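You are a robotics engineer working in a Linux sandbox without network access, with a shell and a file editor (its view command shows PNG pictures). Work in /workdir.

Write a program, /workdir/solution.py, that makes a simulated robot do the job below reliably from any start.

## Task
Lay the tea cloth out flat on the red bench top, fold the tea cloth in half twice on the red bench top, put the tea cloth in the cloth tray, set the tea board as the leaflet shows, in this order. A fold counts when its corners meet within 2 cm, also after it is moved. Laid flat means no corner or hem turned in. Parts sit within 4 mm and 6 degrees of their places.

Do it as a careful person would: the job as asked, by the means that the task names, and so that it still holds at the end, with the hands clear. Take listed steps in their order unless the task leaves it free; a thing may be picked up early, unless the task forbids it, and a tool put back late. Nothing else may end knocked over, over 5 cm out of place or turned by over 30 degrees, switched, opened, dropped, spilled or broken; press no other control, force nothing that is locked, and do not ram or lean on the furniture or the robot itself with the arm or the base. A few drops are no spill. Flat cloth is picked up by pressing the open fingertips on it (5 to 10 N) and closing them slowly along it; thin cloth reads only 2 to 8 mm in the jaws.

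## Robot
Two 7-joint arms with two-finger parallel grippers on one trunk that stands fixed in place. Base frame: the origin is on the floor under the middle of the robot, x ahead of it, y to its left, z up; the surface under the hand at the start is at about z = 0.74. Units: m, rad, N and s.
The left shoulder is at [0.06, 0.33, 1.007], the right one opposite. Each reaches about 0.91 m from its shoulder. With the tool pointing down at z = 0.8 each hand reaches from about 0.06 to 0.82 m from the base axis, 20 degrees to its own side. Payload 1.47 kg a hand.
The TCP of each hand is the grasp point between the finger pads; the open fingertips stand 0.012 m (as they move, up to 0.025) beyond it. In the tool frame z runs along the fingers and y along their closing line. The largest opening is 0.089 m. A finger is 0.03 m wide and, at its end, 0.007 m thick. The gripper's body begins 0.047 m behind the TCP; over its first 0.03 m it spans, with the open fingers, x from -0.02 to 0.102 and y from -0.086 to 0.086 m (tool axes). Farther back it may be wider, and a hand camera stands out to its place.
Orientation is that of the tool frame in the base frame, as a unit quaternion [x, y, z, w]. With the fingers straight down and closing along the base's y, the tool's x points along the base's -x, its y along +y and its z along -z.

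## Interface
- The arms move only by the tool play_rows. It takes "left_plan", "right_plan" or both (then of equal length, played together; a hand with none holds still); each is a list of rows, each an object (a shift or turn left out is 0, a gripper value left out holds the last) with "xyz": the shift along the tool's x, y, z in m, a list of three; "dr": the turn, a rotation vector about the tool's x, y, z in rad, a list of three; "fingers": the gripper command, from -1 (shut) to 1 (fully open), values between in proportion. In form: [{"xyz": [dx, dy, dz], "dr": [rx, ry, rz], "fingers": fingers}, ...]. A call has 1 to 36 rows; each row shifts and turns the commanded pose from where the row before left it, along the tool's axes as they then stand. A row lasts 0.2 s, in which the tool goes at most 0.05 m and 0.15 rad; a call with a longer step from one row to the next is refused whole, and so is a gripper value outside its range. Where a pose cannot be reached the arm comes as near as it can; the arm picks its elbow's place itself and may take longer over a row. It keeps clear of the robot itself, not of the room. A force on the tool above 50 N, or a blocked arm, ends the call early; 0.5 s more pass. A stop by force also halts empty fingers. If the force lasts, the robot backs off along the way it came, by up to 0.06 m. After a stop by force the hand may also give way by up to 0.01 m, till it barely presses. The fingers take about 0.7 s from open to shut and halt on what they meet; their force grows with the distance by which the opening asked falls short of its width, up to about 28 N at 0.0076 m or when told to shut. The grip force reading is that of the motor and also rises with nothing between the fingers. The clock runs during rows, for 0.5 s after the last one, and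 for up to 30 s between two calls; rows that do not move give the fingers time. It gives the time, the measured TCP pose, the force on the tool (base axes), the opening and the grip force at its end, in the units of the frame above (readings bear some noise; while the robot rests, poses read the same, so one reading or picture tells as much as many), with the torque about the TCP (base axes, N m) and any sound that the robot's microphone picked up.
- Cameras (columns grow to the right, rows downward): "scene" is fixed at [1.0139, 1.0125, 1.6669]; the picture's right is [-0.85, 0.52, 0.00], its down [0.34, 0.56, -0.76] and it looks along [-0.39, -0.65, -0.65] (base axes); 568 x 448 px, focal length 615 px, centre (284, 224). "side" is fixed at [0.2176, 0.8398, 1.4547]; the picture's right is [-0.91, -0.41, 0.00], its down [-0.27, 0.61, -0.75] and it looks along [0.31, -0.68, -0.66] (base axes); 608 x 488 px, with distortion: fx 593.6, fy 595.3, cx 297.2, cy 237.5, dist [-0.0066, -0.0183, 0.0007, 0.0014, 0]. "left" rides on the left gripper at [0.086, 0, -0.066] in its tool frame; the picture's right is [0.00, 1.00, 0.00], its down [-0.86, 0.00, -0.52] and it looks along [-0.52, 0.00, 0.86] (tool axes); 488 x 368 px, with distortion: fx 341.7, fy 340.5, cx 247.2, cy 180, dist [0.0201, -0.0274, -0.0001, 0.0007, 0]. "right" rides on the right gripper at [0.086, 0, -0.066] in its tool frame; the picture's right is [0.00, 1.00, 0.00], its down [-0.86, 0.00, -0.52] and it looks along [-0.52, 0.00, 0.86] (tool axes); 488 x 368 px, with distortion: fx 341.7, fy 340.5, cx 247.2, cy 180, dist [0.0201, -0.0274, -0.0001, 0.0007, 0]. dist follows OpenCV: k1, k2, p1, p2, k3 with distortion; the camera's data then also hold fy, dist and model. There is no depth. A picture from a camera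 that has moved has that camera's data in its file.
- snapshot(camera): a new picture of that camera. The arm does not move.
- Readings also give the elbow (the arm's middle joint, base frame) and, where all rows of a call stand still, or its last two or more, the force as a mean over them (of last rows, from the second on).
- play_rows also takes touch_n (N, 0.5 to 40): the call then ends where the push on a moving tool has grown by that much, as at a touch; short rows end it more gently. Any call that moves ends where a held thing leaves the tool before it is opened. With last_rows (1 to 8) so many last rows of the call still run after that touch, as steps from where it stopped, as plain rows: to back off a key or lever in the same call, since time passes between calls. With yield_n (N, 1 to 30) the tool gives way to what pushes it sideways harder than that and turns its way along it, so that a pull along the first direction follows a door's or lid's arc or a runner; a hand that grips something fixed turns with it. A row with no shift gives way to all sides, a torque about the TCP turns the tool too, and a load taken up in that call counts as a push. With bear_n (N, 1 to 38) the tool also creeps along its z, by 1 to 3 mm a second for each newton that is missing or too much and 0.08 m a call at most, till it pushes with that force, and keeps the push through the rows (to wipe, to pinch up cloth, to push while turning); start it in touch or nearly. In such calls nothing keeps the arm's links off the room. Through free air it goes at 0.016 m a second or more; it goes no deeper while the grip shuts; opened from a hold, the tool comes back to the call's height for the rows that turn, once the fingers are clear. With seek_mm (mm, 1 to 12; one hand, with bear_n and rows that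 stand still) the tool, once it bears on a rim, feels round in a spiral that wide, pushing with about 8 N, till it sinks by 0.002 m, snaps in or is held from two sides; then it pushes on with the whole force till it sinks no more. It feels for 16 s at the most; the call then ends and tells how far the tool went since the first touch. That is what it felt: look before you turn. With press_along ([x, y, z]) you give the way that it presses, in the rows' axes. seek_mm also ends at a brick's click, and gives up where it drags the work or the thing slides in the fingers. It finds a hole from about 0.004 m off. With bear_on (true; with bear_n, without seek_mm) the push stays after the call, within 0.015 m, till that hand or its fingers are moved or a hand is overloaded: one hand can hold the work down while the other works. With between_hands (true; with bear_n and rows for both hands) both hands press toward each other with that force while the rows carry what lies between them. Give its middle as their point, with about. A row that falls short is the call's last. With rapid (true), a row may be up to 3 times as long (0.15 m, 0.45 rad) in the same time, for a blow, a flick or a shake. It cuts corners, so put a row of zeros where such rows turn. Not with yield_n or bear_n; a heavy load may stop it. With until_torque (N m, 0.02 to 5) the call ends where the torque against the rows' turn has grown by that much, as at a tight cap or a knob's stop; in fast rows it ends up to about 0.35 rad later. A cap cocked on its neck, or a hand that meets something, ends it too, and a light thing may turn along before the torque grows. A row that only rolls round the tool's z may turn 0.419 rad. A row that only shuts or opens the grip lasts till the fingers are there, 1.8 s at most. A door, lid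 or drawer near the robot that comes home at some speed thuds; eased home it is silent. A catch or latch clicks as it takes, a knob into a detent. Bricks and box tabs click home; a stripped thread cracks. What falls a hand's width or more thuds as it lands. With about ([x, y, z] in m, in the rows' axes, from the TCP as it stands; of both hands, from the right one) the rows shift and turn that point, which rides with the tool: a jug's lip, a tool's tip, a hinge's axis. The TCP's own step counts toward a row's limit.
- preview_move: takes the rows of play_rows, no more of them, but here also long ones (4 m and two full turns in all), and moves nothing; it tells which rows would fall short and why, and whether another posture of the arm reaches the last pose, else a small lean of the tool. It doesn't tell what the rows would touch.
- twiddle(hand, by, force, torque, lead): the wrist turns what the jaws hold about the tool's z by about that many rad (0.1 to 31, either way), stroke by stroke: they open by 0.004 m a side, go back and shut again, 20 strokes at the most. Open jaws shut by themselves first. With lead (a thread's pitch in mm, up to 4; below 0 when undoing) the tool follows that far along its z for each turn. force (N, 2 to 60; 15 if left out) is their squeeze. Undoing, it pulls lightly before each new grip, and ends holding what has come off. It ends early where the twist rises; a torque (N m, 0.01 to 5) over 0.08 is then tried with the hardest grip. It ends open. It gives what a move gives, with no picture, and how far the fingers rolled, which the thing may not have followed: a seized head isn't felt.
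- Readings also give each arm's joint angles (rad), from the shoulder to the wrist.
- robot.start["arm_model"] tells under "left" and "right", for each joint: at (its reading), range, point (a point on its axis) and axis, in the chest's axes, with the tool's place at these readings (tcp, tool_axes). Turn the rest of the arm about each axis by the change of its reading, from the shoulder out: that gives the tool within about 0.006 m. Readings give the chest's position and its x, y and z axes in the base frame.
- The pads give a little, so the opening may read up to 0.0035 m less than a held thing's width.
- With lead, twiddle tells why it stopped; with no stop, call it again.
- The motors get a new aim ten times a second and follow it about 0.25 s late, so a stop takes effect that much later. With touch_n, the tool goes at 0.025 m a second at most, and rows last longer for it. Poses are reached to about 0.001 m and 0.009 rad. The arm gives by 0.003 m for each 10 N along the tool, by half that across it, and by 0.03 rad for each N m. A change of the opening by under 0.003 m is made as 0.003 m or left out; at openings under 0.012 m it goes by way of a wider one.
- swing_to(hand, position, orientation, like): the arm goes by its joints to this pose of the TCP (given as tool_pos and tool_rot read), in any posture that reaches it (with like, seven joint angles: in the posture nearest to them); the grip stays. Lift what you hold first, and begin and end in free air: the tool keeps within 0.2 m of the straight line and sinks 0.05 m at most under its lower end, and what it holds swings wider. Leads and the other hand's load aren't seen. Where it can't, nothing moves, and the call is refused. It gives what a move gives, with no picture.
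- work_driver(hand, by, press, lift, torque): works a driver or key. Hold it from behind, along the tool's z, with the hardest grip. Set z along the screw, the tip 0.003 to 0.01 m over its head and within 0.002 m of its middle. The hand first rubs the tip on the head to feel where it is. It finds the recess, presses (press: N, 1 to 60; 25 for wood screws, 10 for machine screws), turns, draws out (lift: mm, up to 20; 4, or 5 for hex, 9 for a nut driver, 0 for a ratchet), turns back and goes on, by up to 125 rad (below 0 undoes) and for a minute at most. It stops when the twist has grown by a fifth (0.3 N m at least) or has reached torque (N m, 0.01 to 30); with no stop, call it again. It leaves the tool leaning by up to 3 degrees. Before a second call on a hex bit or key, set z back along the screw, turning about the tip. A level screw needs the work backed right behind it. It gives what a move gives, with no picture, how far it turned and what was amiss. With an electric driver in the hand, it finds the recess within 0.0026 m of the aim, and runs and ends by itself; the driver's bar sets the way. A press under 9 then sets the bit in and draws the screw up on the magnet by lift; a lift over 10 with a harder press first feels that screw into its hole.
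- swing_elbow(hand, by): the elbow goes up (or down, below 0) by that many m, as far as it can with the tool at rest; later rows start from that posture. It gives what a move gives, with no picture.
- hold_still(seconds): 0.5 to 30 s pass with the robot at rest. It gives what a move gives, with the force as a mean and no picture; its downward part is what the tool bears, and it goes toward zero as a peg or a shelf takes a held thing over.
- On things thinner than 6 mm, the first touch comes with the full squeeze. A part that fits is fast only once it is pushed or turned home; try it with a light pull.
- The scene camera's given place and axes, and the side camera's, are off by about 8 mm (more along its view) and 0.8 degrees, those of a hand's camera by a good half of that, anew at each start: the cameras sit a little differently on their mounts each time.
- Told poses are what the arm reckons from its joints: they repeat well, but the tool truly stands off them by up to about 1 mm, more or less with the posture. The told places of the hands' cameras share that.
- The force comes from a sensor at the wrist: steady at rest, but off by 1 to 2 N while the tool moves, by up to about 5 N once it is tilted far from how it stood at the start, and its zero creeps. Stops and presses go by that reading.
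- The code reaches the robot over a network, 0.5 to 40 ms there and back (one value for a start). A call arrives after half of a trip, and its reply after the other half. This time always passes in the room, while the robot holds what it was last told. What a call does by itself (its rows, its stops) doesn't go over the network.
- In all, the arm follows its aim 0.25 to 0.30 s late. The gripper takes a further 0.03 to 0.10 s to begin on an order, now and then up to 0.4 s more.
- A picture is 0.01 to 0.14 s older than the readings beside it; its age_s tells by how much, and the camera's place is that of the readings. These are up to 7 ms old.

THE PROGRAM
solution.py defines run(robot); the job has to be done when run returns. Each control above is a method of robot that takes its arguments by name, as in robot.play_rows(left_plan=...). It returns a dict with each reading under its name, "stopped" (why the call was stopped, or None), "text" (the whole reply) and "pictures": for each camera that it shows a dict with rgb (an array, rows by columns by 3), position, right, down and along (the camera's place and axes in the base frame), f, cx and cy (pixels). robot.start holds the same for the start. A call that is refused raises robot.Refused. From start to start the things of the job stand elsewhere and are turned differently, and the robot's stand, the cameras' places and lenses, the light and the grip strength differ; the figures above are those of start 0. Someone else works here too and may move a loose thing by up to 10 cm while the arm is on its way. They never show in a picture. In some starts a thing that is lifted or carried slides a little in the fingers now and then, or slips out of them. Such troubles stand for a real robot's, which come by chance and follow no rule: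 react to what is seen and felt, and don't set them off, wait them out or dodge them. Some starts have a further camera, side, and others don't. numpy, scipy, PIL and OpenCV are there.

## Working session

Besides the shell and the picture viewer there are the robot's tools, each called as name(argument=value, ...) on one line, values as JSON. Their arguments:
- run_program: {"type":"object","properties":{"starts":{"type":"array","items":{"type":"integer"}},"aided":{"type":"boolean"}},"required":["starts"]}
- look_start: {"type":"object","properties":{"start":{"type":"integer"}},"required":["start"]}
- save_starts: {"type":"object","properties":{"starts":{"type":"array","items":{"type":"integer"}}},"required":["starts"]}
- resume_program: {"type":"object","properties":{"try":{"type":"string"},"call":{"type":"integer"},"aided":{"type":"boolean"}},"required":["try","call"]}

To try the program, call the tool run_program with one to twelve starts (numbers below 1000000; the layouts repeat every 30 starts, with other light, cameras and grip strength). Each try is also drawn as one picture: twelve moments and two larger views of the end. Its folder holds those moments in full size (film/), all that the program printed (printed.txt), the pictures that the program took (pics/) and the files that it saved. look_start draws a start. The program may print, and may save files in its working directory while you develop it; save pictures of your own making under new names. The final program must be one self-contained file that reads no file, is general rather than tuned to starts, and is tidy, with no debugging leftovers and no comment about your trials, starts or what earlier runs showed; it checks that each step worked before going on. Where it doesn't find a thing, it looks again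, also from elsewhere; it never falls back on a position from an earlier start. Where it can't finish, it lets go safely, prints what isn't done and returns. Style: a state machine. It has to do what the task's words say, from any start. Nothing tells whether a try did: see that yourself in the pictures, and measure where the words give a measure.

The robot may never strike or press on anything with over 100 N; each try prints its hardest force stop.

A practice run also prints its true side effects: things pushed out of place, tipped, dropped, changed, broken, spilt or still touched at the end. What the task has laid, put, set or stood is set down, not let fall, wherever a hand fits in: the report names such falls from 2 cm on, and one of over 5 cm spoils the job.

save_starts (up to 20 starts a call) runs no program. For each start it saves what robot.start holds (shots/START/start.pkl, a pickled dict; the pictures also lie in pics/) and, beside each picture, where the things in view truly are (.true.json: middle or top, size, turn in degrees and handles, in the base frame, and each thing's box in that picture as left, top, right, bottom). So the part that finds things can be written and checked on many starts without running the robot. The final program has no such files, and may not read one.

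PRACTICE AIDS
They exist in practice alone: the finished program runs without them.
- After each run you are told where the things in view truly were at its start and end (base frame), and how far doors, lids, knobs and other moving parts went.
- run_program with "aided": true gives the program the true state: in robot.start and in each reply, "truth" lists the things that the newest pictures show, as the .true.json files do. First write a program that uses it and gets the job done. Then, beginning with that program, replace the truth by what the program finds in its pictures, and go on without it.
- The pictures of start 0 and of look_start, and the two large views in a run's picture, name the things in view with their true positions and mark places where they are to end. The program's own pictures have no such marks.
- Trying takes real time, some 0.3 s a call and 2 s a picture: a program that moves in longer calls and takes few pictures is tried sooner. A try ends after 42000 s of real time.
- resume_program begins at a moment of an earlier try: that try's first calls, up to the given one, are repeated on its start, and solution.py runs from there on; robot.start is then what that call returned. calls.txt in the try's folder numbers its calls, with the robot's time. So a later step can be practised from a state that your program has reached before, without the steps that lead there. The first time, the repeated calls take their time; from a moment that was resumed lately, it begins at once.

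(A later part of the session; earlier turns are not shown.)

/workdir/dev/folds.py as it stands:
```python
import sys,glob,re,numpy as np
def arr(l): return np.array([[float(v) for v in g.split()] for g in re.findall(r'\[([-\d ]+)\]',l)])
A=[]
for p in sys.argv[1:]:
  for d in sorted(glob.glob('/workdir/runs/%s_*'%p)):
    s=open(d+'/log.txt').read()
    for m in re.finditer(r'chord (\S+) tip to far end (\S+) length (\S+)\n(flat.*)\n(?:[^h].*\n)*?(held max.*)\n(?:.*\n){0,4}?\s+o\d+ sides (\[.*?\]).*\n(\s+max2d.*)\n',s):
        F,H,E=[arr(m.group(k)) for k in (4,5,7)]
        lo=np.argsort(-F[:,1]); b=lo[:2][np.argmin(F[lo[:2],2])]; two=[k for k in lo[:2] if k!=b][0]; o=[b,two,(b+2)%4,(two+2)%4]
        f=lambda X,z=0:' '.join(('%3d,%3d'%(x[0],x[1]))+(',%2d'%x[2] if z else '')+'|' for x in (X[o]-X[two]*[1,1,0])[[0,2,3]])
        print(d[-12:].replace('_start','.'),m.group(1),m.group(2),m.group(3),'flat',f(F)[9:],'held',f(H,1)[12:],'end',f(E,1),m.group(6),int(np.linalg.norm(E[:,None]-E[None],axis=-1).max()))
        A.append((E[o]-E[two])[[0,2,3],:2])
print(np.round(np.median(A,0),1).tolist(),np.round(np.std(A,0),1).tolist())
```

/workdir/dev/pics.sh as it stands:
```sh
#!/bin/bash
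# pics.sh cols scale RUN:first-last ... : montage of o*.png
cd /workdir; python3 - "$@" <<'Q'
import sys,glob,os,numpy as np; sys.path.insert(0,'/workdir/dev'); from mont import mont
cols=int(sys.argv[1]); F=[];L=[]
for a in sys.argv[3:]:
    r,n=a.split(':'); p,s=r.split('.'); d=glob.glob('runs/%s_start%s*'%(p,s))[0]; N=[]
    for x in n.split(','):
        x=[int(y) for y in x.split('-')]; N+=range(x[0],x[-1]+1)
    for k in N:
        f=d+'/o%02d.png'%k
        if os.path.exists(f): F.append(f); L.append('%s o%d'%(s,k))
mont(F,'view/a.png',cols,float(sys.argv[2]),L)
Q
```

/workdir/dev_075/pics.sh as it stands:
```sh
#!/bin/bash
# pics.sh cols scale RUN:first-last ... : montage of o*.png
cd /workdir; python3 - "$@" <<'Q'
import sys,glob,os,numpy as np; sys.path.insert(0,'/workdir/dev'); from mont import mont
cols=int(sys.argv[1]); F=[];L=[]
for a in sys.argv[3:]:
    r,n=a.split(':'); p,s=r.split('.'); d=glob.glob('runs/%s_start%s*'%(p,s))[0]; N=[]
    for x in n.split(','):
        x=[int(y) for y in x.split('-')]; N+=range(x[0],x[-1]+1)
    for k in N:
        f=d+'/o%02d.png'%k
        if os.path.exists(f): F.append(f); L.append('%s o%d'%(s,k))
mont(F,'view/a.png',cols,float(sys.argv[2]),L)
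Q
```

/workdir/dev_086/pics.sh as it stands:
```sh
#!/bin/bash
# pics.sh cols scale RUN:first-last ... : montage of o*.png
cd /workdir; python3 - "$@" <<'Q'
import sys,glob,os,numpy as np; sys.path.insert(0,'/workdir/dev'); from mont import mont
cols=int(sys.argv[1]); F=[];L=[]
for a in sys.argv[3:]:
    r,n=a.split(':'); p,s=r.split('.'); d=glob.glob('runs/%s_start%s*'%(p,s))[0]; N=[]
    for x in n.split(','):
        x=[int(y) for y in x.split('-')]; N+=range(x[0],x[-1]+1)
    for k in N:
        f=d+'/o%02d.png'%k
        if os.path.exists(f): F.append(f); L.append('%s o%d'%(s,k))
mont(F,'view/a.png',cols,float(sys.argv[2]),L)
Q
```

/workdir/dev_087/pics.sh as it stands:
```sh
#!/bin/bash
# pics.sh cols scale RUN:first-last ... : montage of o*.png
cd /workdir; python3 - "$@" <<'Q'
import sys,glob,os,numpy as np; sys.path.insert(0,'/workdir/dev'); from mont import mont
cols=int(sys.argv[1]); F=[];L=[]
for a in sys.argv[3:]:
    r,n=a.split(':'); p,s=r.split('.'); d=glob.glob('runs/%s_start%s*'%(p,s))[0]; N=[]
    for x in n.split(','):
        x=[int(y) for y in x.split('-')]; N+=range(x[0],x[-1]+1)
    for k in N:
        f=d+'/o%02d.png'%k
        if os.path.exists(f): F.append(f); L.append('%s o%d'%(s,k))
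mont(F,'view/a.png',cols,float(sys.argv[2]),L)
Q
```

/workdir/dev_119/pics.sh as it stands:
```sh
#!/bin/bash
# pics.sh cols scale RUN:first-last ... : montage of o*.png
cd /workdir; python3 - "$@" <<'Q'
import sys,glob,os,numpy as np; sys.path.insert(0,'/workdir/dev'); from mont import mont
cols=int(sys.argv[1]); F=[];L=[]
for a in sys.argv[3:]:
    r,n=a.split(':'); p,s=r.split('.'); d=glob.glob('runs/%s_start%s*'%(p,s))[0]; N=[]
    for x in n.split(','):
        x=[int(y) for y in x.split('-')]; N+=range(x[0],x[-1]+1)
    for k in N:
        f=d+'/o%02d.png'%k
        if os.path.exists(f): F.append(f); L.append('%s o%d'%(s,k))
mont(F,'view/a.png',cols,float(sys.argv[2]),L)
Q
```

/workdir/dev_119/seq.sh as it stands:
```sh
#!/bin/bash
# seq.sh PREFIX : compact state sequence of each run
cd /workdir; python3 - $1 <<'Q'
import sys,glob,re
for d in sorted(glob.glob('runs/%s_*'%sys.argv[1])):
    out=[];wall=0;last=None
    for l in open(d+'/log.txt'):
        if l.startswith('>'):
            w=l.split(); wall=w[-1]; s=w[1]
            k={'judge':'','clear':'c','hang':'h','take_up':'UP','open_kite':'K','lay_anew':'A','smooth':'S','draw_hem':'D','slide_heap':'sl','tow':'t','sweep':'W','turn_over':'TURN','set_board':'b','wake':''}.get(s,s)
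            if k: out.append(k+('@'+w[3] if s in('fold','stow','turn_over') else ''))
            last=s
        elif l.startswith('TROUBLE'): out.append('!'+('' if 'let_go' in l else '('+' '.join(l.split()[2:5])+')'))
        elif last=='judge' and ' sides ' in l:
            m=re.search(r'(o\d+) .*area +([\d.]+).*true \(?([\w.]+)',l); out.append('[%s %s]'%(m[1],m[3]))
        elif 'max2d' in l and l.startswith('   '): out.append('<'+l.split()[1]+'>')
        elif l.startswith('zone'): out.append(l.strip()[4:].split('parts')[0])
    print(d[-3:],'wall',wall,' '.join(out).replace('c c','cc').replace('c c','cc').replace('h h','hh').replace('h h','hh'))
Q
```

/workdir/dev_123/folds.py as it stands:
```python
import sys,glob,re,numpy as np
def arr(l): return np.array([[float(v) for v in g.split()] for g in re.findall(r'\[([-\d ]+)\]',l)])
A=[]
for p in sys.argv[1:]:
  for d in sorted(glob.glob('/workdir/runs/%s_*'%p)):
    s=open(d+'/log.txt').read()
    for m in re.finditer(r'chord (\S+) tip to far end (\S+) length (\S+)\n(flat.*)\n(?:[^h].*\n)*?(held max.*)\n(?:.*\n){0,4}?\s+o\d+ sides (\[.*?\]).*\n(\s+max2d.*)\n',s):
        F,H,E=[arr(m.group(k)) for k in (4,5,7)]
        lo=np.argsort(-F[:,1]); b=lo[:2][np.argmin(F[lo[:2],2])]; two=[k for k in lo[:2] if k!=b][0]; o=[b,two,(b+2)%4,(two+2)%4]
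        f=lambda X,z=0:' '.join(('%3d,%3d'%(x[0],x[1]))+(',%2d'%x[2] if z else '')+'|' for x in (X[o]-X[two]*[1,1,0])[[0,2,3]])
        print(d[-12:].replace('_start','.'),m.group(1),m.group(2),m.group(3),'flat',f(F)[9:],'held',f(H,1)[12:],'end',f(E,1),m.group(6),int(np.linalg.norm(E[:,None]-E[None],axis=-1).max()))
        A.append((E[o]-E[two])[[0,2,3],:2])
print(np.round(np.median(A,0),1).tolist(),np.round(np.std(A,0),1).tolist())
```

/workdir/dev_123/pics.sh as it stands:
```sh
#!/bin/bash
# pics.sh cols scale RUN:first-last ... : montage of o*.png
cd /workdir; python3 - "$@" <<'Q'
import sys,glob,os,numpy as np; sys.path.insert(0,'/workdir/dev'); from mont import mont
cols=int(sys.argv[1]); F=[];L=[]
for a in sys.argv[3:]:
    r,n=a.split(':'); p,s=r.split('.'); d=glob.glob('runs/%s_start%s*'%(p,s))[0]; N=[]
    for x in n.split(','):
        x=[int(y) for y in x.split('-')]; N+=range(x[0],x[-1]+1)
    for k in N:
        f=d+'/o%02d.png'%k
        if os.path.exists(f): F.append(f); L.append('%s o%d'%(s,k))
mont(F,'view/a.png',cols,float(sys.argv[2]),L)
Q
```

run_program(starts=[384,385,386,387,388,389,397,377,378,390,374,393], aided=true)

```text
start 384: the program ran to its end; ended at 1946 s after 997 calls; force stops 0; side effects: none; picture: runs/124_start384/film.png
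truly, at the start (base frame, m): tea cloth middle [0.564, 0.074, 0.756], its own corners [[0.572, 0.166, 0.745], [0.509, 0.107, 0.742], [0.489, 0.039, 0.751], [0.618, 0.04, 0.741]], 25% lying open; red bench top top [0.675, 0.08, 0.74], turned -90.0 degrees; tray top [0.604, 0.427, 0.745], turned -98.0 degrees; tea board middle [0.38, 0.402, 0.751], turned -89.0 degrees; brewing pot middle [0.358, -0.353, 0.771], turned -105.0 degrees; leaf caddy middle [0.76, -0.22, 0.772], turned 23.0 degrees; tasting cup middle [0.332, 0.196, 0.759], turned 97.0 degrees; tasting cup middle [0.605, -0.215, 0.759], turned 14.0 degrees; tasting cup middle [0.357, 0.045, 0.759], turned -95.0 degrees; tasting cup middle [0.635, -0.443, 0.759], turned -17.0 degrees; tea strainer middle [0.478, -0.196, 0.762], turned -110.0 degrees; pot lid middle [0.369, -0.26, 0.755], turned 165.0 degrees; cloth tray middle [0.604, 0.427, 0.749], turned -98.0 degrees
truly, at the end (base frame, m): tea cloth middle [0.609, 0.432, 0.75], its own corners [[0.538, 0.36, 0.756], [0.562, 0.361, 0.755], [0.533, 0.366, 0.746], [0.534, 0.363, 0.748]], 26% lying open; red bench top top [0.675, 0.08, 0.74], turned -90.0 degrees; tray top [0.605, 0.436, 0.745], turned -97.0 degrees; tea board middle [0.379, 0.402, 0.751], turned -89.0 degrees; brewing pot middle [0.417, 0.451, 0.783], turned 2.0 degrees; leaf caddy middle [0.419, 0.355, 0.784], turned 85.0 degrees; tasting cup middle [0.34, 0.498, 0.771], turned 153.0 degrees; tasting cup middle [0.341, 0.37, 0.771], turned 22.0 degrees; tasting cup middle [0.34, 0.433, 0.771], turned -9.0 degrees; tasting cup middle [0.343, 0.305, 0.771], turned 33.0 degrees; tea strainer middle [0.417, 0.451, 0.8], turned -33.0 degrees; pot lid middle [0.417, 0.451, 0.825],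 turned -109.0 degrees; cloth tray middle [0.605, 0.436, 0.749], turned -97.0 degrees

start 385: the program ran to its end; ended at 1281 s after 704 calls; force stops 0; side effects: none; picture: runs/124_start385/film.png
truly, at the start (base frame, m): tea cloth middle [0.535, 0.108, 0.759], its own corners [[0.483, 0.192, 0.747], [0.488, 0.1, 0.741], [0.511, 0.005, 0.741], [0.618, 0.164, 0.741]], 23% lying open; red bench top top [0.675, 0.08, 0.74], turned -90.0 degrees; tray top [0.681, 0.317, 0.745], turned -104.0 degrees; tea board middle [0.38, 0.41, 0.751], turned -88.0 degrees; brewing pot middle [0.352, -0.065, 0.771], turned 36.0 degrees; leaf caddy middle [0.575, -0.282, 0.772], turned -20.0 degrees; tasting cup middle [0.657, -0.192, 0.759], turned -150.0 degrees; tasting cup middle [0.442, -0.268, 0.759], turned -45.0 degrees; tasting cup middle [0.537, -0.207, 0.759], turned 41.0 degrees; tasting cup middle [0.349, -0.247, 0.759], turned -170.0 degrees; tea strainer middle [0.471, -0.373, 0.762], turned 54.0 degrees; pot lid middle [0.635, -0.033, 0.755], turned 13.0 degrees; cloth tray middle [0.681, 0.317, 0.749], turned -104.0 degrees
truly, at the end (base frame, m): tea cloth middle [0.679, 0.308, 0.749], its own corners [[0.59, 0.258, 0.748], [0.597, 0.259, 0.75], [0.599, 0.257, 0.751], [0.592, 0.26, 0.746]], 26% lying open; red bench top top [0.675, 0.08, 0.74], turned -90.0 degrees; tray top [0.682, 0.319, 0.745], turned -104.0 degrees; tea board middle [0.38, 0.41, 0.751], turned -88.0 degrees; brewing pot middle [0.416, 0.459, 0.783], turned 106.0 degrees; leaf caddy middle [0.419, 0.362, 0.784], turned 56.0 degrees; tasting cup middle [0.345, 0.313, 0.771], turned -155.0 degrees; tasting cup middle [0.343, 0.377, 0.771], turned -12.0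 degrees; tasting cup middle [0.34, 0.44, 0.771], turned 152.0 degrees; tasting cup middle [0.338, 0.504, 0.771], turned -64.0 degrees; tea strainer middle [0.417, 0.458, 0.8], turned 152.0 degrees; pot lid middle [0.417, 0.457, 0.825], turned 71.0 degrees
set_board: a move was stopped: stopped in row 18 (right hand): the held thing left the tool; the commanded pose is now the measured one

start 386: the program ran to its end; ended at 1174 s after 653 calls; force stops 0; side effects: none; picture: runs/124_start386/film.png
truly, at the start (base frame, m): tea cloth middle [0.506, 0.021, 0.76], its own corners [[0.474, 0.107, 0.746], [0.467, 0.01, 0.741], [0.492, -0.084, 0.741], [0.573, 0.053, 0.741]], 19% lying open; red bench top top [0.675, -0.02, 0.74], turned -90.0 degrees; tray top [0.704, 0.314, 0.745], turned -92.0 degrees; tea board middle [0.396, 0.25, 0.751], turned -81.0 degrees; brewing pot middle [0.436, -0.248, 0.771], turned 36.0 degrees; leaf caddy middle [0.429, -0.158, 0.772], turned 171.0 degrees; tasting cup middle [0.565, -0.183, 0.759], turned 76.0 degrees; tasting cup middle [0.345, -0.409, 0.759], turned 12.0 degrees; tasting cup middle [0.568, -0.253, 0.759], turned 91.0 degrees; tasting cup middle [0.327, -0.133, 0.759], turned 22.0 degrees; tea strainer middle [0.648, -0.229, 0.762], turned 40.0 degrees; pot lid middle [0.525, -0.391, 0.755], turned -57.0 degrees; cloth tray middle [0.704, 0.314, 0.749], turned -92.0 degrees
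truly, at the end (base frame, m): tea cloth middle [0.706, 0.312, 0.749], its own corners [[0.632, 0.244, 0.749], [0.634, 0.245, 0.75], [0.638, 0.242, 0.752], [0.633, 0.246, 0.746]], 26% lying open; red bench top top [0.675, -0.02, 0.74], turned -90.0 degrees; tray top [0.705, 0.322, 0.745], turned -92.0 degrees; tea board middle [0.396, 0.25, 0.751], turned -81.0 degrees; brewing pot middle [0.426, 0.304, 0.783], turned 89.0 degrees; leaf caddy middle [0.442, 0.21, 0.784], turned -153.0 degrees; tasting cup middle [0.374, 0.149, 0.771], turned 97.0 degrees; tasting cup middle [0.354, 0.276, 0.771], turned 174.0 degrees; tasting cup middle [0.364, 0.212, 0.771], turned 85.0 degrees; tasting cup middle [0.343, 0.338, 0.771], turned 83.0 degrees; tea strainer middle [0.426, 0.303, 0.8], turned 77.0 degrees; pot lid middle [0.427, 0.304, 0.825], turned 22.0 degrees

start 387: the program ran to its end; ended at 1215 s after 636 calls; force stops 0; side effects: none; picture: runs/124_start387/film.png
truly, at the start (base frame, m): tea cloth middle [0.516, 0.282, 0.759], its own corners [[0.504, 0.376, 0.744], [0.46, 0.3, 0.744], [0.454, 0.199, 0.741], [0.634, 0.306, 0.741]], 28% lying open; red bench top top [0.625, 0.28, 0.74], turned -90.0 degrees; tray top [0.606, 0.6, 0.745], turned -94.0 degrees; tea board middle [0.342, 0.6, 0.751], turned -86.0 degrees; brewing pot middle [0.572, -0.035, 0.771], turned -6.0 degrees; leaf caddy middle [0.459, 0.013, 0.772], turned -119.0 degrees; tasting cup middle [0.296, -0.093, 0.759], turned 174.0 degrees; tasting cup middle [0.317, 0.234, 0.759], turned 19.0 degrees; tasting cup middle [0.366, 0.041, 0.759], turned -64.0 degrees; tasting cup middle [0.283, 0.109, 0.759], turned -162.0 degrees; tea strainer middle [0.472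, -0.129, 0.762], turned 133.0 degrees; pot lid middle [0.327, 0.311, 0.755], turned -24.0 degrees; leaflet middle [0.774, 0.197, 0.873], turned -98.0 degrees; cloth tray middle [0.606, 0.6, 0.749], turned -94.0 degrees
truly, at the end (base frame, m): tea cloth middle [0.602, 0.594, 0.749], its own corners [[0.525, 0.531, 0.748], [0.525, 0.536, 0.75], [0.527, 0.532, 0.751], [0.526, 0.533, 0.746]], 26% lying open; red bench top top [0.625, 0.28, 0.74], turned -90.0 degrees; tray top [0.605, 0.605, 0.745], turned -94.0 degrees; tea board middle [0.338, 0.598, 0.751], turned -86.0 degrees; brewing pot middle [0.372, 0.649, 0.783], turned -7.0 degrees; leaf caddy middle [0.378, 0.551, 0.784], turned -55.0 degrees; tasting cup middle [0.305, 0.499, 0.771], turned -110.0 degrees; tasting cup middle [0.295, 0.691, 0.771], turned 84.0 degrees; tasting cup middle [0.298, 0.627, 0.771], turned 31.0 degrees; tasting cup middle [0.303, 0.563, 0.771], turned -13.0 degrees; tea strainer middle [0.374, 0.648, 0.8], turned -141.0 degrees; pot lid middle [0.373, 0.647, 0.825], turned 24.0 degrees; cloth tray middle [0.605, 0.605, 0.749], turned -94.0 degrees

start 388: the program ran to its end; ended at 1366 s after 770 calls; force stops 0; side effects: none; picture: runs/124_start388/film.png
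truly, at the start (base frame, m): tea cloth middle [0.562, 0.1, 0.757], its own corners [[0.577, 0.195, 0.743], [0.512, 0.129, 0.741], [0.49, 0.04, 0.741], [0.669, 0.096, 0.741]], 25% lying open; red bench top top [0.675, 0.08, 0.74], turned -90.0 degrees; tray top [0.703, 0.423, 0.745], turned -68.0 degrees; tea board middle [0.369, 0.37, 0.751], turned -89.0 degrees; brewing pot middle [0.55, -0.251, 0.771], turned 57.0 degrees; leaf caddy middle [0.358, 0.108, 0.772], turned 148.0 degrees; tasting cup middle [0.349, -0.052, 0.759], turned 163.0 degrees; tasting cup middle [0.37, -0.362, 0.759], turned 101.0 degrees; tasting cup middle [0.463, -0.113, 0.759], turned -127.0 degrees; tasting cup middle [0.65, -0.141, 0.759], turned -133.0 degrees; tea strainer middle [0.453, -0.296, 0.762], turned -172.0 degrees; pot lid middle [0.394, -0.203, 0.755], turned -98.0 degrees; cloth tray middle [0.703, 0.423, 0.749], turned -68.0 degrees
truly, at the end (base frame, m): tea cloth middle [0.689, 0.42, 0.749], its own corners [[0.598, 0.464, 0.748], [0.601, 0.463, 0.75], [0.599, 0.456, 0.752], [0.6, 0.464, 0.746]], 26% lying open; red bench top top [0.675, 0.08, 0.74], turned -90.0 degrees; tray top [0.703, 0.423, 0.745], turned -68.0 degrees; tea board middle [0.368, 0.37, 0.751], turned -89.0 degrees; brewing pot middle [0.405, 0.418, 0.783], turned 138.0 degrees; leaf caddy middle [0.408, 0.322, 0.784], turned -170.0 degrees; tasting cup middle [0.329, 0.465, 0.771], turned -117.0 degrees; tasting cup middle [0.33, 0.337, 0.771], turned 147.0 degrees; tasting cup middle [0.329, 0.401, 0.771], turned -29.0 degrees; tasting cup middle [0.332, 0.272, 0.771], turned -142.0 degrees; tea strainer middle [0.405, 0.417, 0.8], turned -111.0 degrees; pot lid middle [0.405, 0.418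, 0.825], turned -25.0 degrees
set_board: the grip on the pot is not right
set_board: a move was stopped: stopped in row 11 (left hand): the held thing left the tool; the commanded pose is now the measured one

start 389: the program ran to its end; ended at 1275 s after 709 calls; force stops 0; side effects: none; picture: runs/124_start389/film.png
truly, at the start (base frame, m): tea cloth middle [0.496, -0.135, 0.758], its own corners [[0.48, -0.046, 0.75], [0.439, -0.127, 0.745], [0.437, -0.219, 0.741], [0.611, -0.11, 0.741]], 25% lying open; red bench top top [0.675, -0.12, 0.74], turned -90.0 degrees; tray top [0.731, 0.177, 0.745], turned -99.0 degrees; tea board middle [0.399, 0.239, 0.751], turned -94.0 degrees; brewing pot middle [0.512, -0.354, 0.771], turned 55.0 degrees; leaf caddy middle [0.389, -0.379, 0.772], turned -7.0 degrees; tasting cup middle [0.332, 0.011, 0.759], turned 18.0 degrees; tasting cup middle [0.351, -0.623, 0.759], turned 91.0 degrees; tasting cup middle [0.369, -0.228, 0.759], turned 51.0 degrees; tasting cup middle [0.382, -0.469, 0.759], turned 95.0 degrees; tea strainer middle [0.65, -0.438, 0.762], turned 83.0 degrees; pot lid middle [0.503, -0.507, 0.755], turned -164.0 degrees
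truly, at the end (base frame, m): tea cloth middle [0.733, 0.187, 0.75], its own corners [[0.646, 0.138, 0.748], [0.645, 0.141, 0.749], [0.648, 0.141, 0.751], [0.651, 0.135, 0.746]], 26% lying open; red bench top top [0.675, -0.12, 0.74], turned -90.0 degrees; tray top [0.733, 0.188, 0.745], turned -99.0 degrees; tea board middle [0.399, 0.239, 0.751], turned -94.0 degrees; brewing pot middle [0.441, 0.283, 0.783], turned 126.0 degrees; leaf caddy middle [0.434, 0.187, 0.784], turned 66.0 degrees; tasting cup middle [0.368, 0.337, 0.771], turned 71.0 degrees; tasting cup middle [0.354, 0.147, 0.771], turned 163.0 degrees; tasting cup middle [0.364, 0.273, 0.771], turned 157.0 degrees; tasting cup middle [0.359, 0.21, 0.771], turned 153.0 degrees; tea strainer middle [0.44, 0.284, 0.8], turned 169.0 degrees; pot lid middle [0.44, 0.283, 0.825], turned -68.0 degrees
clear: the hand met something over the cup

start 397: the program ran to its end; ended at 2524 s after 1210 calls; force stops 0; side effects: none; picture: runs/124_start397/film.png
truly, at the start (base frame, m): tea cloth middle [0.622, 0.405, 0.758], its own corners [[0.636, 0.487, 0.746], [0.574, 0.431, 0.743], [0.559, 0.336, 0.741], [0.704, 0.379, 0.741]], 22% lying open; red bench top top [0.725, 0.38, 0.74], turned -90.0 degrees; tray top [0.678, 0.738, 0.745], turned -79.0 degrees; tea board middle [0.45, 0.727, 0.751], turned -90.0 degrees; brewing pot middle [0.664, 0.238, 0.771], turned -24.0 degrees; leaf caddy middle [0.517, 0.163, 0.772], turned 164.0 degrees; tasting cup middle [0.624, 0.001, 0.759], turned 120.0 degrees; tasting cup middle [0.41, 0.315, 0.759], turned 118.0 degrees; tasting cup middle [0.536, 0.042, 0.759], turned 52.0 degrees; tasting cup middle [0.451, -0.056, 0.759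], turned 16.0 degrees; tea strainer middle [0.667, 0.098, 0.762], turned -138.0 degrees; pot lid middle [0.532, -0.077, 0.755], turned -9.0 degrees
truly, at the end (base frame, m): tea cloth middle [0.42, 0.034, 0.745], its own corners [[0.35, 0.101, 0.753], [0.351, 0.105, 0.744], [0.352, 0.107, 0.743], [0.353, 0.092, 0.755]], 25% lying open; red bench top top [0.725, 0.38, 0.74], turned -90.0 degrees; tray top [0.678, 0.74, 0.745], turned -79.0 degrees; tea board middle [0.45, 0.727, 0.751], turned -90.0 degrees; brewing pot middle [0.479, 0.419, 0.771], turned -3.0 degrees; leaf caddy middle [0.518, 0.519, 0.772], turned -154.0 degrees; tasting cup middle [0.42, 0.5, 0.759], turned 164.0 degrees; tasting cup middle [0.41, 0.315, 0.759], turned 118.0 degrees; tasting cup middle [0.56, 0.44, 0.759], turned 51.0 degrees; tasting cup middle [0.38, 0.92, 0.759], turned 122.0 degrees; tea strainer middle [0.379, 0.4, 0.762], turned -104.0 degrees; pot lid middle [0.54, 0.34, 0.755], turned 33.0 degrees
clear: the grip on the caddy is not right

start 377: the program ran to its end; ended at 1494 s after 814 calls; force stops 0; side effects: none; picture: runs/124_start377/film.png
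truly, at the start (base frame, m): tea cloth middle [0.639, -0.038, 0.757], its own corners [[0.628, 0.06, 0.744], [0.582, -0.018, 0.741], [0.562, -0.111, 0.741], [0.726, -0.059, 0.742]], 25% lying open; red bench top top [0.725, 0.03, 0.74], turned -90.0 degrees; tray top [0.741, 0.363, 0.745], turned -68.0 degrees; tea board middle [0.452, 0.388, 0.751], turned -84.0 degrees; brewing pot middle [0.426, -0.268, 0.771], turned -46.0 degrees; leaf caddy middle [0.632, -0.284, 0.772], turned -25.0 degrees; tasting cup middle [0.408, 0.042, 0.759], turned -174.0 degrees; tasting cup middle [0.751, -0.375, 0.759], turned 174.0 degrees; tasting cup middle [0.415, -0.125, 0.759], turned 65.0 degrees; tasting cup middle [0.552, -0.166, 0.759], turned 52.0 degrees; tea strainer middle [0.56, -0.495, 0.762], turned -150.0 degrees; pot lid middle [0.383, -0.402, 0.755], turned -79.0 degrees
truly, at the end (base frame, m): tea cloth middle [0.741, 0.367, 0.75], its own corners [[0.644, 0.402, 0.748], [0.646, 0.392, 0.751], [0.648, 0.391, 0.746], [0.647, 0.391, 0.748]], 26% lying open; red bench top top [0.725, 0.03, 0.74], turned -90.0 degrees; tray top [0.741, 0.363, 0.745], turned -68.0 degrees; tea board middle [0.446, 0.387, 0.751], turned -86.0 degrees; brewing pot middle [0.48, 0.438, 0.783], turned 45.0 degrees; leaf caddy middle [0.488, 0.343, 0.784], turned 43.0 degrees; tasting cup middle [0.4, 0.48, 0.771], turned -114.0 degrees; tasting cup middle [0.414, 0.289, 0.771], turned -148.0 degrees; tasting cup middle [0.406, 0.416, 0.771], turned 162.0 degrees; tasting cup middle [0.411, 0.353, 0.771], turned 55.0 degrees; tea strainer middle [0.48, 0.438, 0.8], turned -39.0 degrees; pot lid middle [0.48, 0.438, 0.825], turned 27.0 degrees
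clear: the grip on the pot is not right

start 378: the program ran to its end; ended at 2537 s after 1150 calls; force stops 0; side effects: none; picture: runs/124_start378/film.png
truly, at the start (base frame, m): tea cloth middle [0.653, -0.095, 0.758], its own corners [[0.606, -0.007, 0.745], [0.605, -0.104, 0.741], [0.617, -0.183, 0.741], [0.734, -0.077, 0.741]], 24% lying open; red bench top top [0.775, -0.12, 0.74], turned -90.0 degrees; tray top [0.72, 0.224, 0.745], turned -90.0 degrees; tea board middle [0.502, 0.312, 0.751], turned -92.0 degrees; brewing pot middle [0.762, -0.308, 0.771], turned -55.0 degrees; leaf caddy middle [0.434, -0.11, 0.772], turned -61.0 degrees; tasting cup middle [0.676, -0.392, 0.759], turned -34.0 degrees; tasting cup middle [0.453, -0.191, 0.759], turned -135.0 degrees; tasting cup middle [0.584, -0.52, 0.759], turned -33.0 degrees; tasting cup middle [0.528, -0.336, 0.759], turned 133.0 degrees; tea strainer middle [0.451, -0.302, 0.762], turned -5.0 degrees; pot lid middle [0.66, -0.287, 0.755], turned 129.0 degrees; cloth tray middle [0.72, 0.224, 0.749], turned -90.0 degrees
truly, at the end (base frame, m): tea cloth middle [0.58, -0.102, 0.742], its own corners [[0.717, 0.055, 0.742], [0.737, -0.237, 0.741], [0.444, -0.262, 0.741], [0.437, 0.022, 0.756]], 99% lying open; red bench top top [0.775, -0.12, 0.74], turned -90.0 degrees; tray top [0.721, 0.237, 0.745], turned -90.0 degrees; tea board middle [0.502, 0.312, 0.751], turned -92.0 degrees; brewing pot middle [0.748, -0.462, 0.771], turned -67.0 degrees; leaf caddy middle [0.657, 0.44, 0.772], turned -1.0 degrees; tasting cup middle [0.676, -0.392, 0.759], turned -34.0 degrees; tasting cup middle [0.438, 0.519, 0.759], turned -55.0 degrees; tasting cup middle [0.584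, -0.52, 0.759], turned -33.0 degrees; tasting cup middle [0.526, -0.462, 0.759], turned 119.0 degrees; tea strainer middle [0.447, -0.463, 0.762], turned -28.0 degrees; pot lid middle [0.746, -0.386, 0.755], turned 75.0 degrees

start 390: the program ran to its end; ended at 2513 s after 1185 calls; force stops 1, the hardest at 65 N; side effects: none; picture: runs/124_start390/film.png
truly, at the start (base frame, m): tea cloth middle [0.613, 0.03, 0.757], its own corners [[0.593, 0.125, 0.745], [0.565, 0.027, 0.741], [0.568, -0.066, 0.741], [0.719, 0.053, 0.741]], 29% lying open; red bench top top [0.725, 0.03, 0.74], turned -90.0 degrees; tray top [0.667, 0.33, 0.745], turned -78.0 degrees; tea board middle [0.428, 0.399, 0.751], turned -85.0 degrees; brewing pot middle [0.789, -0.32, 0.771], turned -50.0 degrees; leaf caddy middle [0.468, -0.125, 0.772], turned -96.0 degrees; tasting cup middle [0.495, -0.243, 0.759], turned -28.0 degrees; tasting cup middle [0.338, -0.113, 0.759], turned 161.0 degrees; tasting cup middle [0.583, -0.18, 0.759], turned -25.0 degrees; tasting cup middle [0.595, -0.495, 0.759], turned -45.0 degrees; tea strainer middle [0.736, -0.121, 0.762], turned 23.0 degrees; pot lid middle [0.415, -0.363, 0.755], turned -73.0 degrees; cloth tray middle [0.667, 0.33, 0.749], turned -78.0 degrees
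truly, at the end (base frame, m): tea cloth middle [0.669, 0.337, 0.751], its own corners [[0.599, 0.261, 0.748], [0.614, 0.278, 0.768], [0.622, 0.263, 0.77], [0.605, 0.259, 0.747]], 26% lying open; red bench top top [0.725, 0.03, 0.74], turned -90.0 degrees; tray top [0.665, 0.341, 0.745], turned -78.0 degrees; tea board middle [0.428, 0.399, 0.751], turned -85.0 degrees; brewing pot middle [0.789, -0.32, 0.771], turned -50.0 degrees; leaf caddy middle [0.516, -0.38, 0.772], turned -130.0 degrees; tasting cup middle [0.575, -0.281, 0.759], turned -30.0 degrees; tasting cup middle [0.578, 0.539, 0.759], turned -120.0 degrees; tasting cup middle [0.635, -0.36, 0.759], turned -41.0 degrees; tasting cup middle [0.595, -0.495, 0.759], turned -45.0 degrees; tea strainer middle [0.696, -0.281, 0.762], turned 9.0 degrees; pot lid middle [0.415, -0.363, 0.755], turned -73.0 degrees
fold: the short side was not taken whole
smooth: a move was stopped: stopped in row 16 (left hand): the force on the tool passed its limit at 65 N (the readings are from after the stop) (hand on the other arm); the commanded pose is now the measured one
letting go: the left hand fell short

start 374: the program ran to its end; ended at 2540 s after 1146 calls; force stops 0; side effects: none; picture: runs/124_start374/film.png
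truly, at the start (base frame, m): tea cloth middle [0.569, 0.057, 0.759], its own corners [[0.524, 0.139, 0.746], [0.523, 0.045, 0.741], [0.541, -0.043, 0.741], [0.64, 0.071, 0.742]], 22% lying open; red bench top top [0.675, 0.08, 0.74], turned -90.0 degrees; tray top [0.577, 0.357, 0.745], turned -85.0 degrees; tea board middle [0.371, 0.356, 0.751], turned -89.0 degrees; brewing pot middle [0.425, -0.395, 0.771], turned 86.0 degrees; leaf caddy middle [0.507, -0.144, 0.772], turned 62.0 degrees; tasting cup middle [0.363, -0.001, 0.759], turned 176.0 degrees; tasting cup middle [0.504, -0.27, 0.759], turned -63.0 degrees; tasting cup middle [0.403, -0.206, 0.759], turned -165.0 degrees; tasting cup middle [0.58, -0.346, 0.759], turned -46.0 degrees; tea strainer middle [0.677, -0.164, 0.762], turned 114.0 degrees; pot lid middle [0.378, -0.302, 0.755], turned 66.0 degrees; cloth tray middle [0.577, 0.357, 0.749], turned -85.0 degrees; leaflet middle [0.883, -0.037, 0.873], turned -102.0 degrees
truly, at the end (base frame, m): tea cloth middle [0.481, 0.004, 0.743], its own corners [[0.352, -0.148, 0.752], [0.625, -0.12, 0.741], [0.627, 0.14, 0.749], [0.337, 0.144, 0.741]], 93% lying open; red bench top top [0.675, 0.08, 0.74], turned -90.0 degrees; tray top [0.577, 0.357, 0.745], turned -85.0 degrees; tea board middle [0.371, 0.356, 0.751], turned -89.0 degrees; brewing pot middle [0.425, -0.395, 0.771], turned 86.0 degrees; leaf caddy middle [0.716, -0.339, 0.772], turned 38.0 degrees; tasting cup middle [0.36, 0.56, 0.759], turned -100.0 degrees; tasting cup middle [0.517, -0.439, 0.759], turned -86.0 degrees; tasting cup middle [0.359, -0.478, 0.759], turned 152.0 degrees; tasting cup middle [0.58, -0.346, 0.759], turned -46.0 degrees; tea strainer middle [0.636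, -0.278, 0.762], turned -15.0 degrees; pot lid middle [0.336, -0.38, 0.755], turned 50.0 degrees; cloth tray middle [0.577, 0.357, 0.749], turned -85.0 degrees
clear: the grip on the strainer is not right

start 393: the program ran to its end; ended at 2507 s after 1090 calls; force stops 0; side effects: none; picture: runs/124_start393/film.png
truly, at the start (base frame, m): tea cloth middle [0.581, 0.277, 0.766], its own corners [[0.568, 0.375, 0.744], [0.535, 0.293, 0.751], [0.517, 0.187, 0.741], [0.652, 0.271, 0.741]], 21% lying open; red bench top top [0.675, 0.28, 0.74], turned -90.0 degrees; tray top [0.723, 0.614, 0.745], turned -78.0 degrees; tea board middle [0.407, 0.604, 0.751], turned -90.0 degrees; brewing pot middle [0.487, 0.114, 0.771], turned -87.0 degrees; leaf caddy middle [0.696, -0.099, 0.772], turned -10.0 degrees; tasting cup middle [0.35, -0.161, 0.759], turned -19.0 degrees; tasting cup middle [0.388, -0.045, 0.759], turned 15.0 degrees; tasting cup middle [0.557, -0.007, 0.759], turned 154.0 degrees; tasting cup middle [0.513, -0.114, 0.759], turned -148.0 degrees; tea strainer middle [0.603, -0.194, 0.762], turned 83.0 degrees; pot lid middle [0.392, 0.145, 0.755], turned -109.0 degrees; leaflet middle [0.752, 0.214, 0.873], turned -91.0 degrees
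truly, at the end (base frame, m): tea cloth middle [0.549, -0.203, 0.744], its own corners [[0.478, -0.062, 0.741], [0.49, -0.061, 0.746], [0.484, -0.346, 0.752], [0.491, -0.349, 0.748]], 50% lying open; red bench top top [0.675, 0.28, 0.74], turned -90.0 degrees; tray top [0.723, 0.614, 0.745], turned -78.0 degrees; tea board middle [0.407, 0.604, 0.751], turned -90.0 degrees; brewing pot middle [0.339, 0.08, 0.771], turned -101.0 degrees; leaf caddy middle [0.381, 0.243, 0.772], turned 30.0 degrees; tasting cup middle [0.339, 0.4, 0.759], turned 52.0 degrees; tasting cup middle [0.34, 0.3, 0.759], turned -34.0 degrees; tasting cup middle [0.398, 0.339, 0.759], turned -171.0 degrees; tasting cup middle [0.744, -0.3, 0.759], turned -167.0 degrees; tea strainer middle [0.744, -0.199, 0.762], turned 80.0 degrees; pot lid middle [0.392, 0.145, 0.755], turned -109.0 degrees
clear: the hand met something over the cup
fold: a move was stopped: stopped in row 26 (right hand): the arm was blocked (hand on something outside); the commanded pose is now the measured one
fold: a move was stopped: stopped in row 27 (right hand): the arm was blocked; the commanded pose is now the measured one
fold: a move was stopped: stopped in row 28 (right hand): the arm was blocked (hand on something outside); the commanded pose is now the measured one
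```

```bash
cd /workdir; dev/seq.sh 124 | sed 's/\[o\([0-9]*\) 0\?\([.0-9]*\)\]/\1:\2/g; s/ b b.*/ b../' | cut -c1-900; python3 dev/folds.py 124; python3 dev/stows.py 124 | cut -c1-22,58-150
```

```text
374 wall 3272  [.48 .  ] near .275 far .765  c !(grip on the) survey ccccccc 1:.22 sl 2:.23 D 3:.41 A 4:.77 t 5:.8 S 6:.77 t 7:.8 A 8:.83 S 9:.79 t 10:.83 A 11:.78 t 12:.87 S 13:.85 S 14:.83 A 15:.87 S 16:.95 S 17:.91 t 18:.94 A 19:.92 S 20:.91 S 21:.93 A 22:.87 S 23:.87 S 24:.92 A 25:.78 S 26:.85 S 27:.75 t 28:.81 S 29:.82 A 30:.78 t 31:.87 S 32:.84 t 33:.85 A 34:.75 t 35:.84 S 36:.84 S 37:.85 sl 38:.82 A 39:.83 S 40:.84 S 41:.96 S 42:.9 t 43:.91 A 44:.79 S 45:.89 S 46:.87 A
377 wall 1838  [.525 .   ] near .325 far .755  c !(grip on the) survey ccccc 1:.25 sl 2:.28 D 3:.46 A 4:.78 t 5:.91 S 6:.91 t 7:.92 A 8:.95 S 9:.97 S 10:.98 fold@357 <15> stow@421 <15> judge_tray <12> survey b..
378 wall 3466  [ .565 -.085] near .365 far .85  ccccccc 1:.24 D 2:.27 A 3:.85 S 4:.89 S 5:.93 S 6:.92 t 7:.96 A 8:.93 S 9:.94 S 10:.89 A 11:.93 S 12:.99 S 13:1.0 t 14:1.0 A 15:.96 S 16:.96 S 17:.98 fold@519 <20> stow@571 <20> judge_tray <21> survey c judge_tray <21> UP 28:.24 <58> sl 29:.25 <54> UP 30:.28 sl 31:.28 D 32:.29 D 33:.3 D 34:.33 sl 35:.33 D 36:.34 D 37:.36 D 38:.38 D 39:.35 sl 40:.37 D 41:.45 D 42:.48 D 43:.48 D 44:.48 D 45:.48 UP 46:.37 D 47:.38 A 48:.53 D 49:.57 A 50:.55 D 51:.67 t 52:.69 A 53:.95 S 54:.99 S 55:1.0 t 56:.98 A 57:.96 S 58:.98 S
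384 wall 2444  [.48  .055] near .27 far .745  ccccc 1:.25 D 2:.38 A 3:.63 t 4:.72 t 5:.89 S 6:.88 t 7:.93 S 8:.89 t 9:.91 A 10:.92 S 11:.92 S 12:.79 sl 13:.89 A 14:.73 t 15:.76 t 16:.89 S 17:.9 A 18:.81 S 19:.84 t 20:.87 S 21:.85 A 22:.92 S 23:.97 S 24:.99 fold@581 <22> stow@633 <22> judge_tray <29> survey b..
385 wall 1514  [.48 .  ] near .275 far .745  ccccccc 1:.23 sl 2:.26 D 3:.45 A 4:.91 S 5:.95 S 6:.98 fold@261 <8> stow@313 <8> judge_tray <9> survey b..
386 wall 1381  [ .48 -.09] near .275 far .73  ccccccccc 1:.19 sl 2:.24 D 3:.46 A 4:.94 S 5:.98 fold@273 <9> stow@323 <9> judge_tray <6> survey b..
387 wall 1523  [ .42  -.015] near .22 far .655  cccccccc 1:.28 sl 2:.29 D 3:.49 A 4:.89 S 5:.98 S 6:.99 fold@277 <5> stow@327 <5> judge_tray <5> survey b..
388 wall 1596  [.48  .005] near .27 far .73  cccccccc 1:.25 sl 2:.28 D 3:.52 A 4:.9 S 5:.98 S 6:1.0 fold@278 <6> stow@331 <6> judge_tray <8> survey b..
389 wall 1485  [ .475 -.12 ] near .275 far .785  ccccc !(hand met something) survey cc 1:.25 D 2:.4 A 3:.85 S 4:.99 fold@258 <6> stow@308 <6> judge_tray <8> survey b..
390 wall 3736  [.52 .  ] near .32 far .83  cccccc 1:.29 sl 2:.31 D 3:.5 A 4:.87 S 5:.92 S 6:.89 A 7:.83 t 8:.93 S 9:.93 S 10:.94 A 11:.96 S 12:.92 t 13:.96 A 14:.91 S 15:.87 S 16:.88 A 17:.99 S 18:1.0 S 19:.99 t 20:1.0 A 21:.97 S 22:.97 fold@576 !(short side was) 30:.28 <79> sl 31:.34 A 32:.34 D 33:.32 A 34:.3 D 35:.36 A 36:.44 D 37:.56 A 38:.58 D 39:.71 t 40:.77 t 41:.79 S !(move was stopped:) ! 42:.81 t 43:.81 A 44:.91 S 45:.93 t 46:.94 A 47:.88 S 48:.91 S 49:.99 S 50:.96 t 51:.96 A 52:.96 S 53:.99 fold@1069 <22> stow@1122 <22> judge_tray <23> survey b
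393 wall 3559  [ .475 -.2  ] near .275 far 1.0  ccccccc !(hand met something) survey cc 1:.21 sl 2:.26 D 3:.37 A 4:.7 t 5:.87 S 6:.93 S 7:.91 t 8:.92 A 9:.78 t 10:.84 S 11:.43 sl 12:.54 D 13:.71 t 14:.78 t 15:.85 S 16:.85 t 17:.94 S 18:.96 t 19:.96 A 20:.96 S 21:.97 S 22:.99 fold@595 !(move was stopped:) 24:.51 A 25:.46 D 26:.47 A 27:.38 D 28:.45 A 29:.42 D 30:.46 A 31:.37 UP 32:.57 A 33:.84 S 34:.91 S 35:.98 S 36:.92 t 37:.95 A 38:.93 S 39:.97 fold@915 !(move was stopped:) 41:.49 A 42:.87 S 43:.92 S 44:.98 S 45:.99 fold@1041 !(move was stopped:) 47:.5 A
397 wall 4074  [ .52 -.02] near .32 far .775  cc !(grip on the) survey ccccccc 1:.22 sl 2:.27 D 3:.45 A 4:.76 t 5:.79 S 6:.83 A 7:.94 S 8:.98 S 9:1.0 fold@380 <10> stow@430 <10> survey ccc 18:.26 <10> stow@510 <10> judge_tray <11> survey cc judge_tray <11> UP 22:.43 A 23:.45 D 24:.49 A 25:.49 D 26:.49 A 27:.43 D 28:.43 A 29:.41 D 30:.42 UP 31:.34 D 32:.37 D 33:.39 A 34:.41 D 35:.44 A 36:.43 D 37:.43 A 38:.48 A 39:.55 A 40:.52 D 41:.55 A 42:.57 A 43:.54 D 44:.64 t 45:.71 t 46:.73 A 47:.74 t 48:.8 S 49:.88 S 50:.87 t 51:.91 S 52:.98 S 53:.99 fold@1160 <15> stow@1210
124.377 .054 .245 .305 flat  -4,-277|   3,-282| held  14, -1,42|  10,-30,62| end   1,  0, 1|   8, 13, 2|   4,  6, 6| [152 148 148 149] 15
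124.378 .054 .255 .302 flat   6,-278|  -2,-271| held  10,-28,51|   1,-28,49| end   0,  3, 1|  10, -1,17|  -5,-14, 8| [147 148 145 146] 21
124.384 .049 .264 .302 flat   5,-292|  -1,-292| held  -4,-30,41|  -6,-30,36| end   5,  1, 1|  -4, -5,13|  -7,-17, 9| [156 150 147 145] 23
124.385 .057 .256 .305 flat  -5,-277|  -3,-284| held  20,-10,22|   7,-28,54| end   6, -1, 1|   5, -7, 5|   4, -8, 6| [146 147 146 145] 9
124.386 .055 .255 .302 flat  -1,-277|  -2,-279| held   5,-12,43|   2,-14,41| end   5, -1, 1|   1, -1, 5|  -3, -6, 5| [146 146 146 147] 10
124.387 .054 .254 .302 flat   5,-279|   4,-284| held   7,-10,41|   3,-19,52| end   4, -2, 1|   6,  0, 5|   2, -2, 7| [145 145 146 144] 6
124.388 .062 .255 .303 flat -10,-280| -13,-282| held   8,-13,40|   1,-17,47| end   4, -1, 1|   5, -1, 5|   0, -5, 6| [146 147 145 144] 7
124.389 .054 .254 .304 flat   4,-279|   2,-282| held  12, -9,41|   6,-22,53| end   5, -1, 1|   6,  2, 4|   3, -2, 6| [148 149 145 144] 6
124.390 .057 .262 .307 flat   2,-283| -13,-293| held  10,-38,38|  -7,-39,41| end  -1, -4, 2|  12,-15,23|  -4,-22,26| [149 152 142 146] 32
124.397 .055 .256 .309 flat  -3,-284|  -7,-284| held   6,-14,42|   1,-20,42| end  -1,  1, 1|   2,  3, 4|  -3, -6, 9| [147 147 147 147] 11
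124.397 .053 .257 .307 flat   4,-288|   6,-284| held   2,-24,48|   5,-29,45| end   2,  2, 3|  -1, -4,13|   3,-13,15| [146 146 147 144] 19
[[4.0, -1.0], [5.0, -1.0], [0.0, -6.0]] [[2.5, 1.9], [4.5, 6.6], [3.8, 7.5]]
124.377   29  15-> 12  change   0, -1|  -5, -2|  -4, -5|  after   1,  0|   3, 11|   0,  1| z 5.0
124.378   76  22-> 25  change -15,-15|  -6, -1|   2,  1|  after -15,-12|   4, -2|  -3,-13| z 6.0
124.384   91  23-> 31  change  -2,  0|   1,  1|   4,-11|  after   3,  1|  -3, -4|  -2,-28| z 9.0
124.385   75   9-> 10  change  -4, -1|  -2, -1|  -3, -2|  after   2, -1|   3, -7|   1, -9| z 5.0
124.386   88  10->  9  change  -3,  0|   0, -1|   1,  0|  after   2, -1|   1, -2|  -2, -6| z 6.0
124.387   84   6->  5  change  -1,  0|   0,  1|  -1, -1|  after   2, -1|   5,  1|   1, -2| z 5.0
124.388   20   8-> 10  change  -2,  0|  -3, -1|  -2, -3|  after   2, -1|   2, -2|  -2, -8| z 6.0
124.389   74   6->  9  change  -7, -5|  -3,  0|   0,  1|  after  -2, -6|   3,  2|   3, -1| z 5.0
124.390   96  32-> 32  change  -2, -2|   3, -2|   3, -1|  after  -3, -6|  15,-17|   0,-23| z 23.0
124.397  103  11-> 13  change   1,  0|  -1, -1|  -2, -2|  after   0,  1|   0,  2|  -5, -8| z 8.0
[[-2.1, -0.3], [-2.0, 2.7, 0.9], [2.7, 3.3]]
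```

```bash
cd /workdir; dev/pics.sh 7 0.62 124.374:3-30 124.384:3-9
```

```text
(no output)
```

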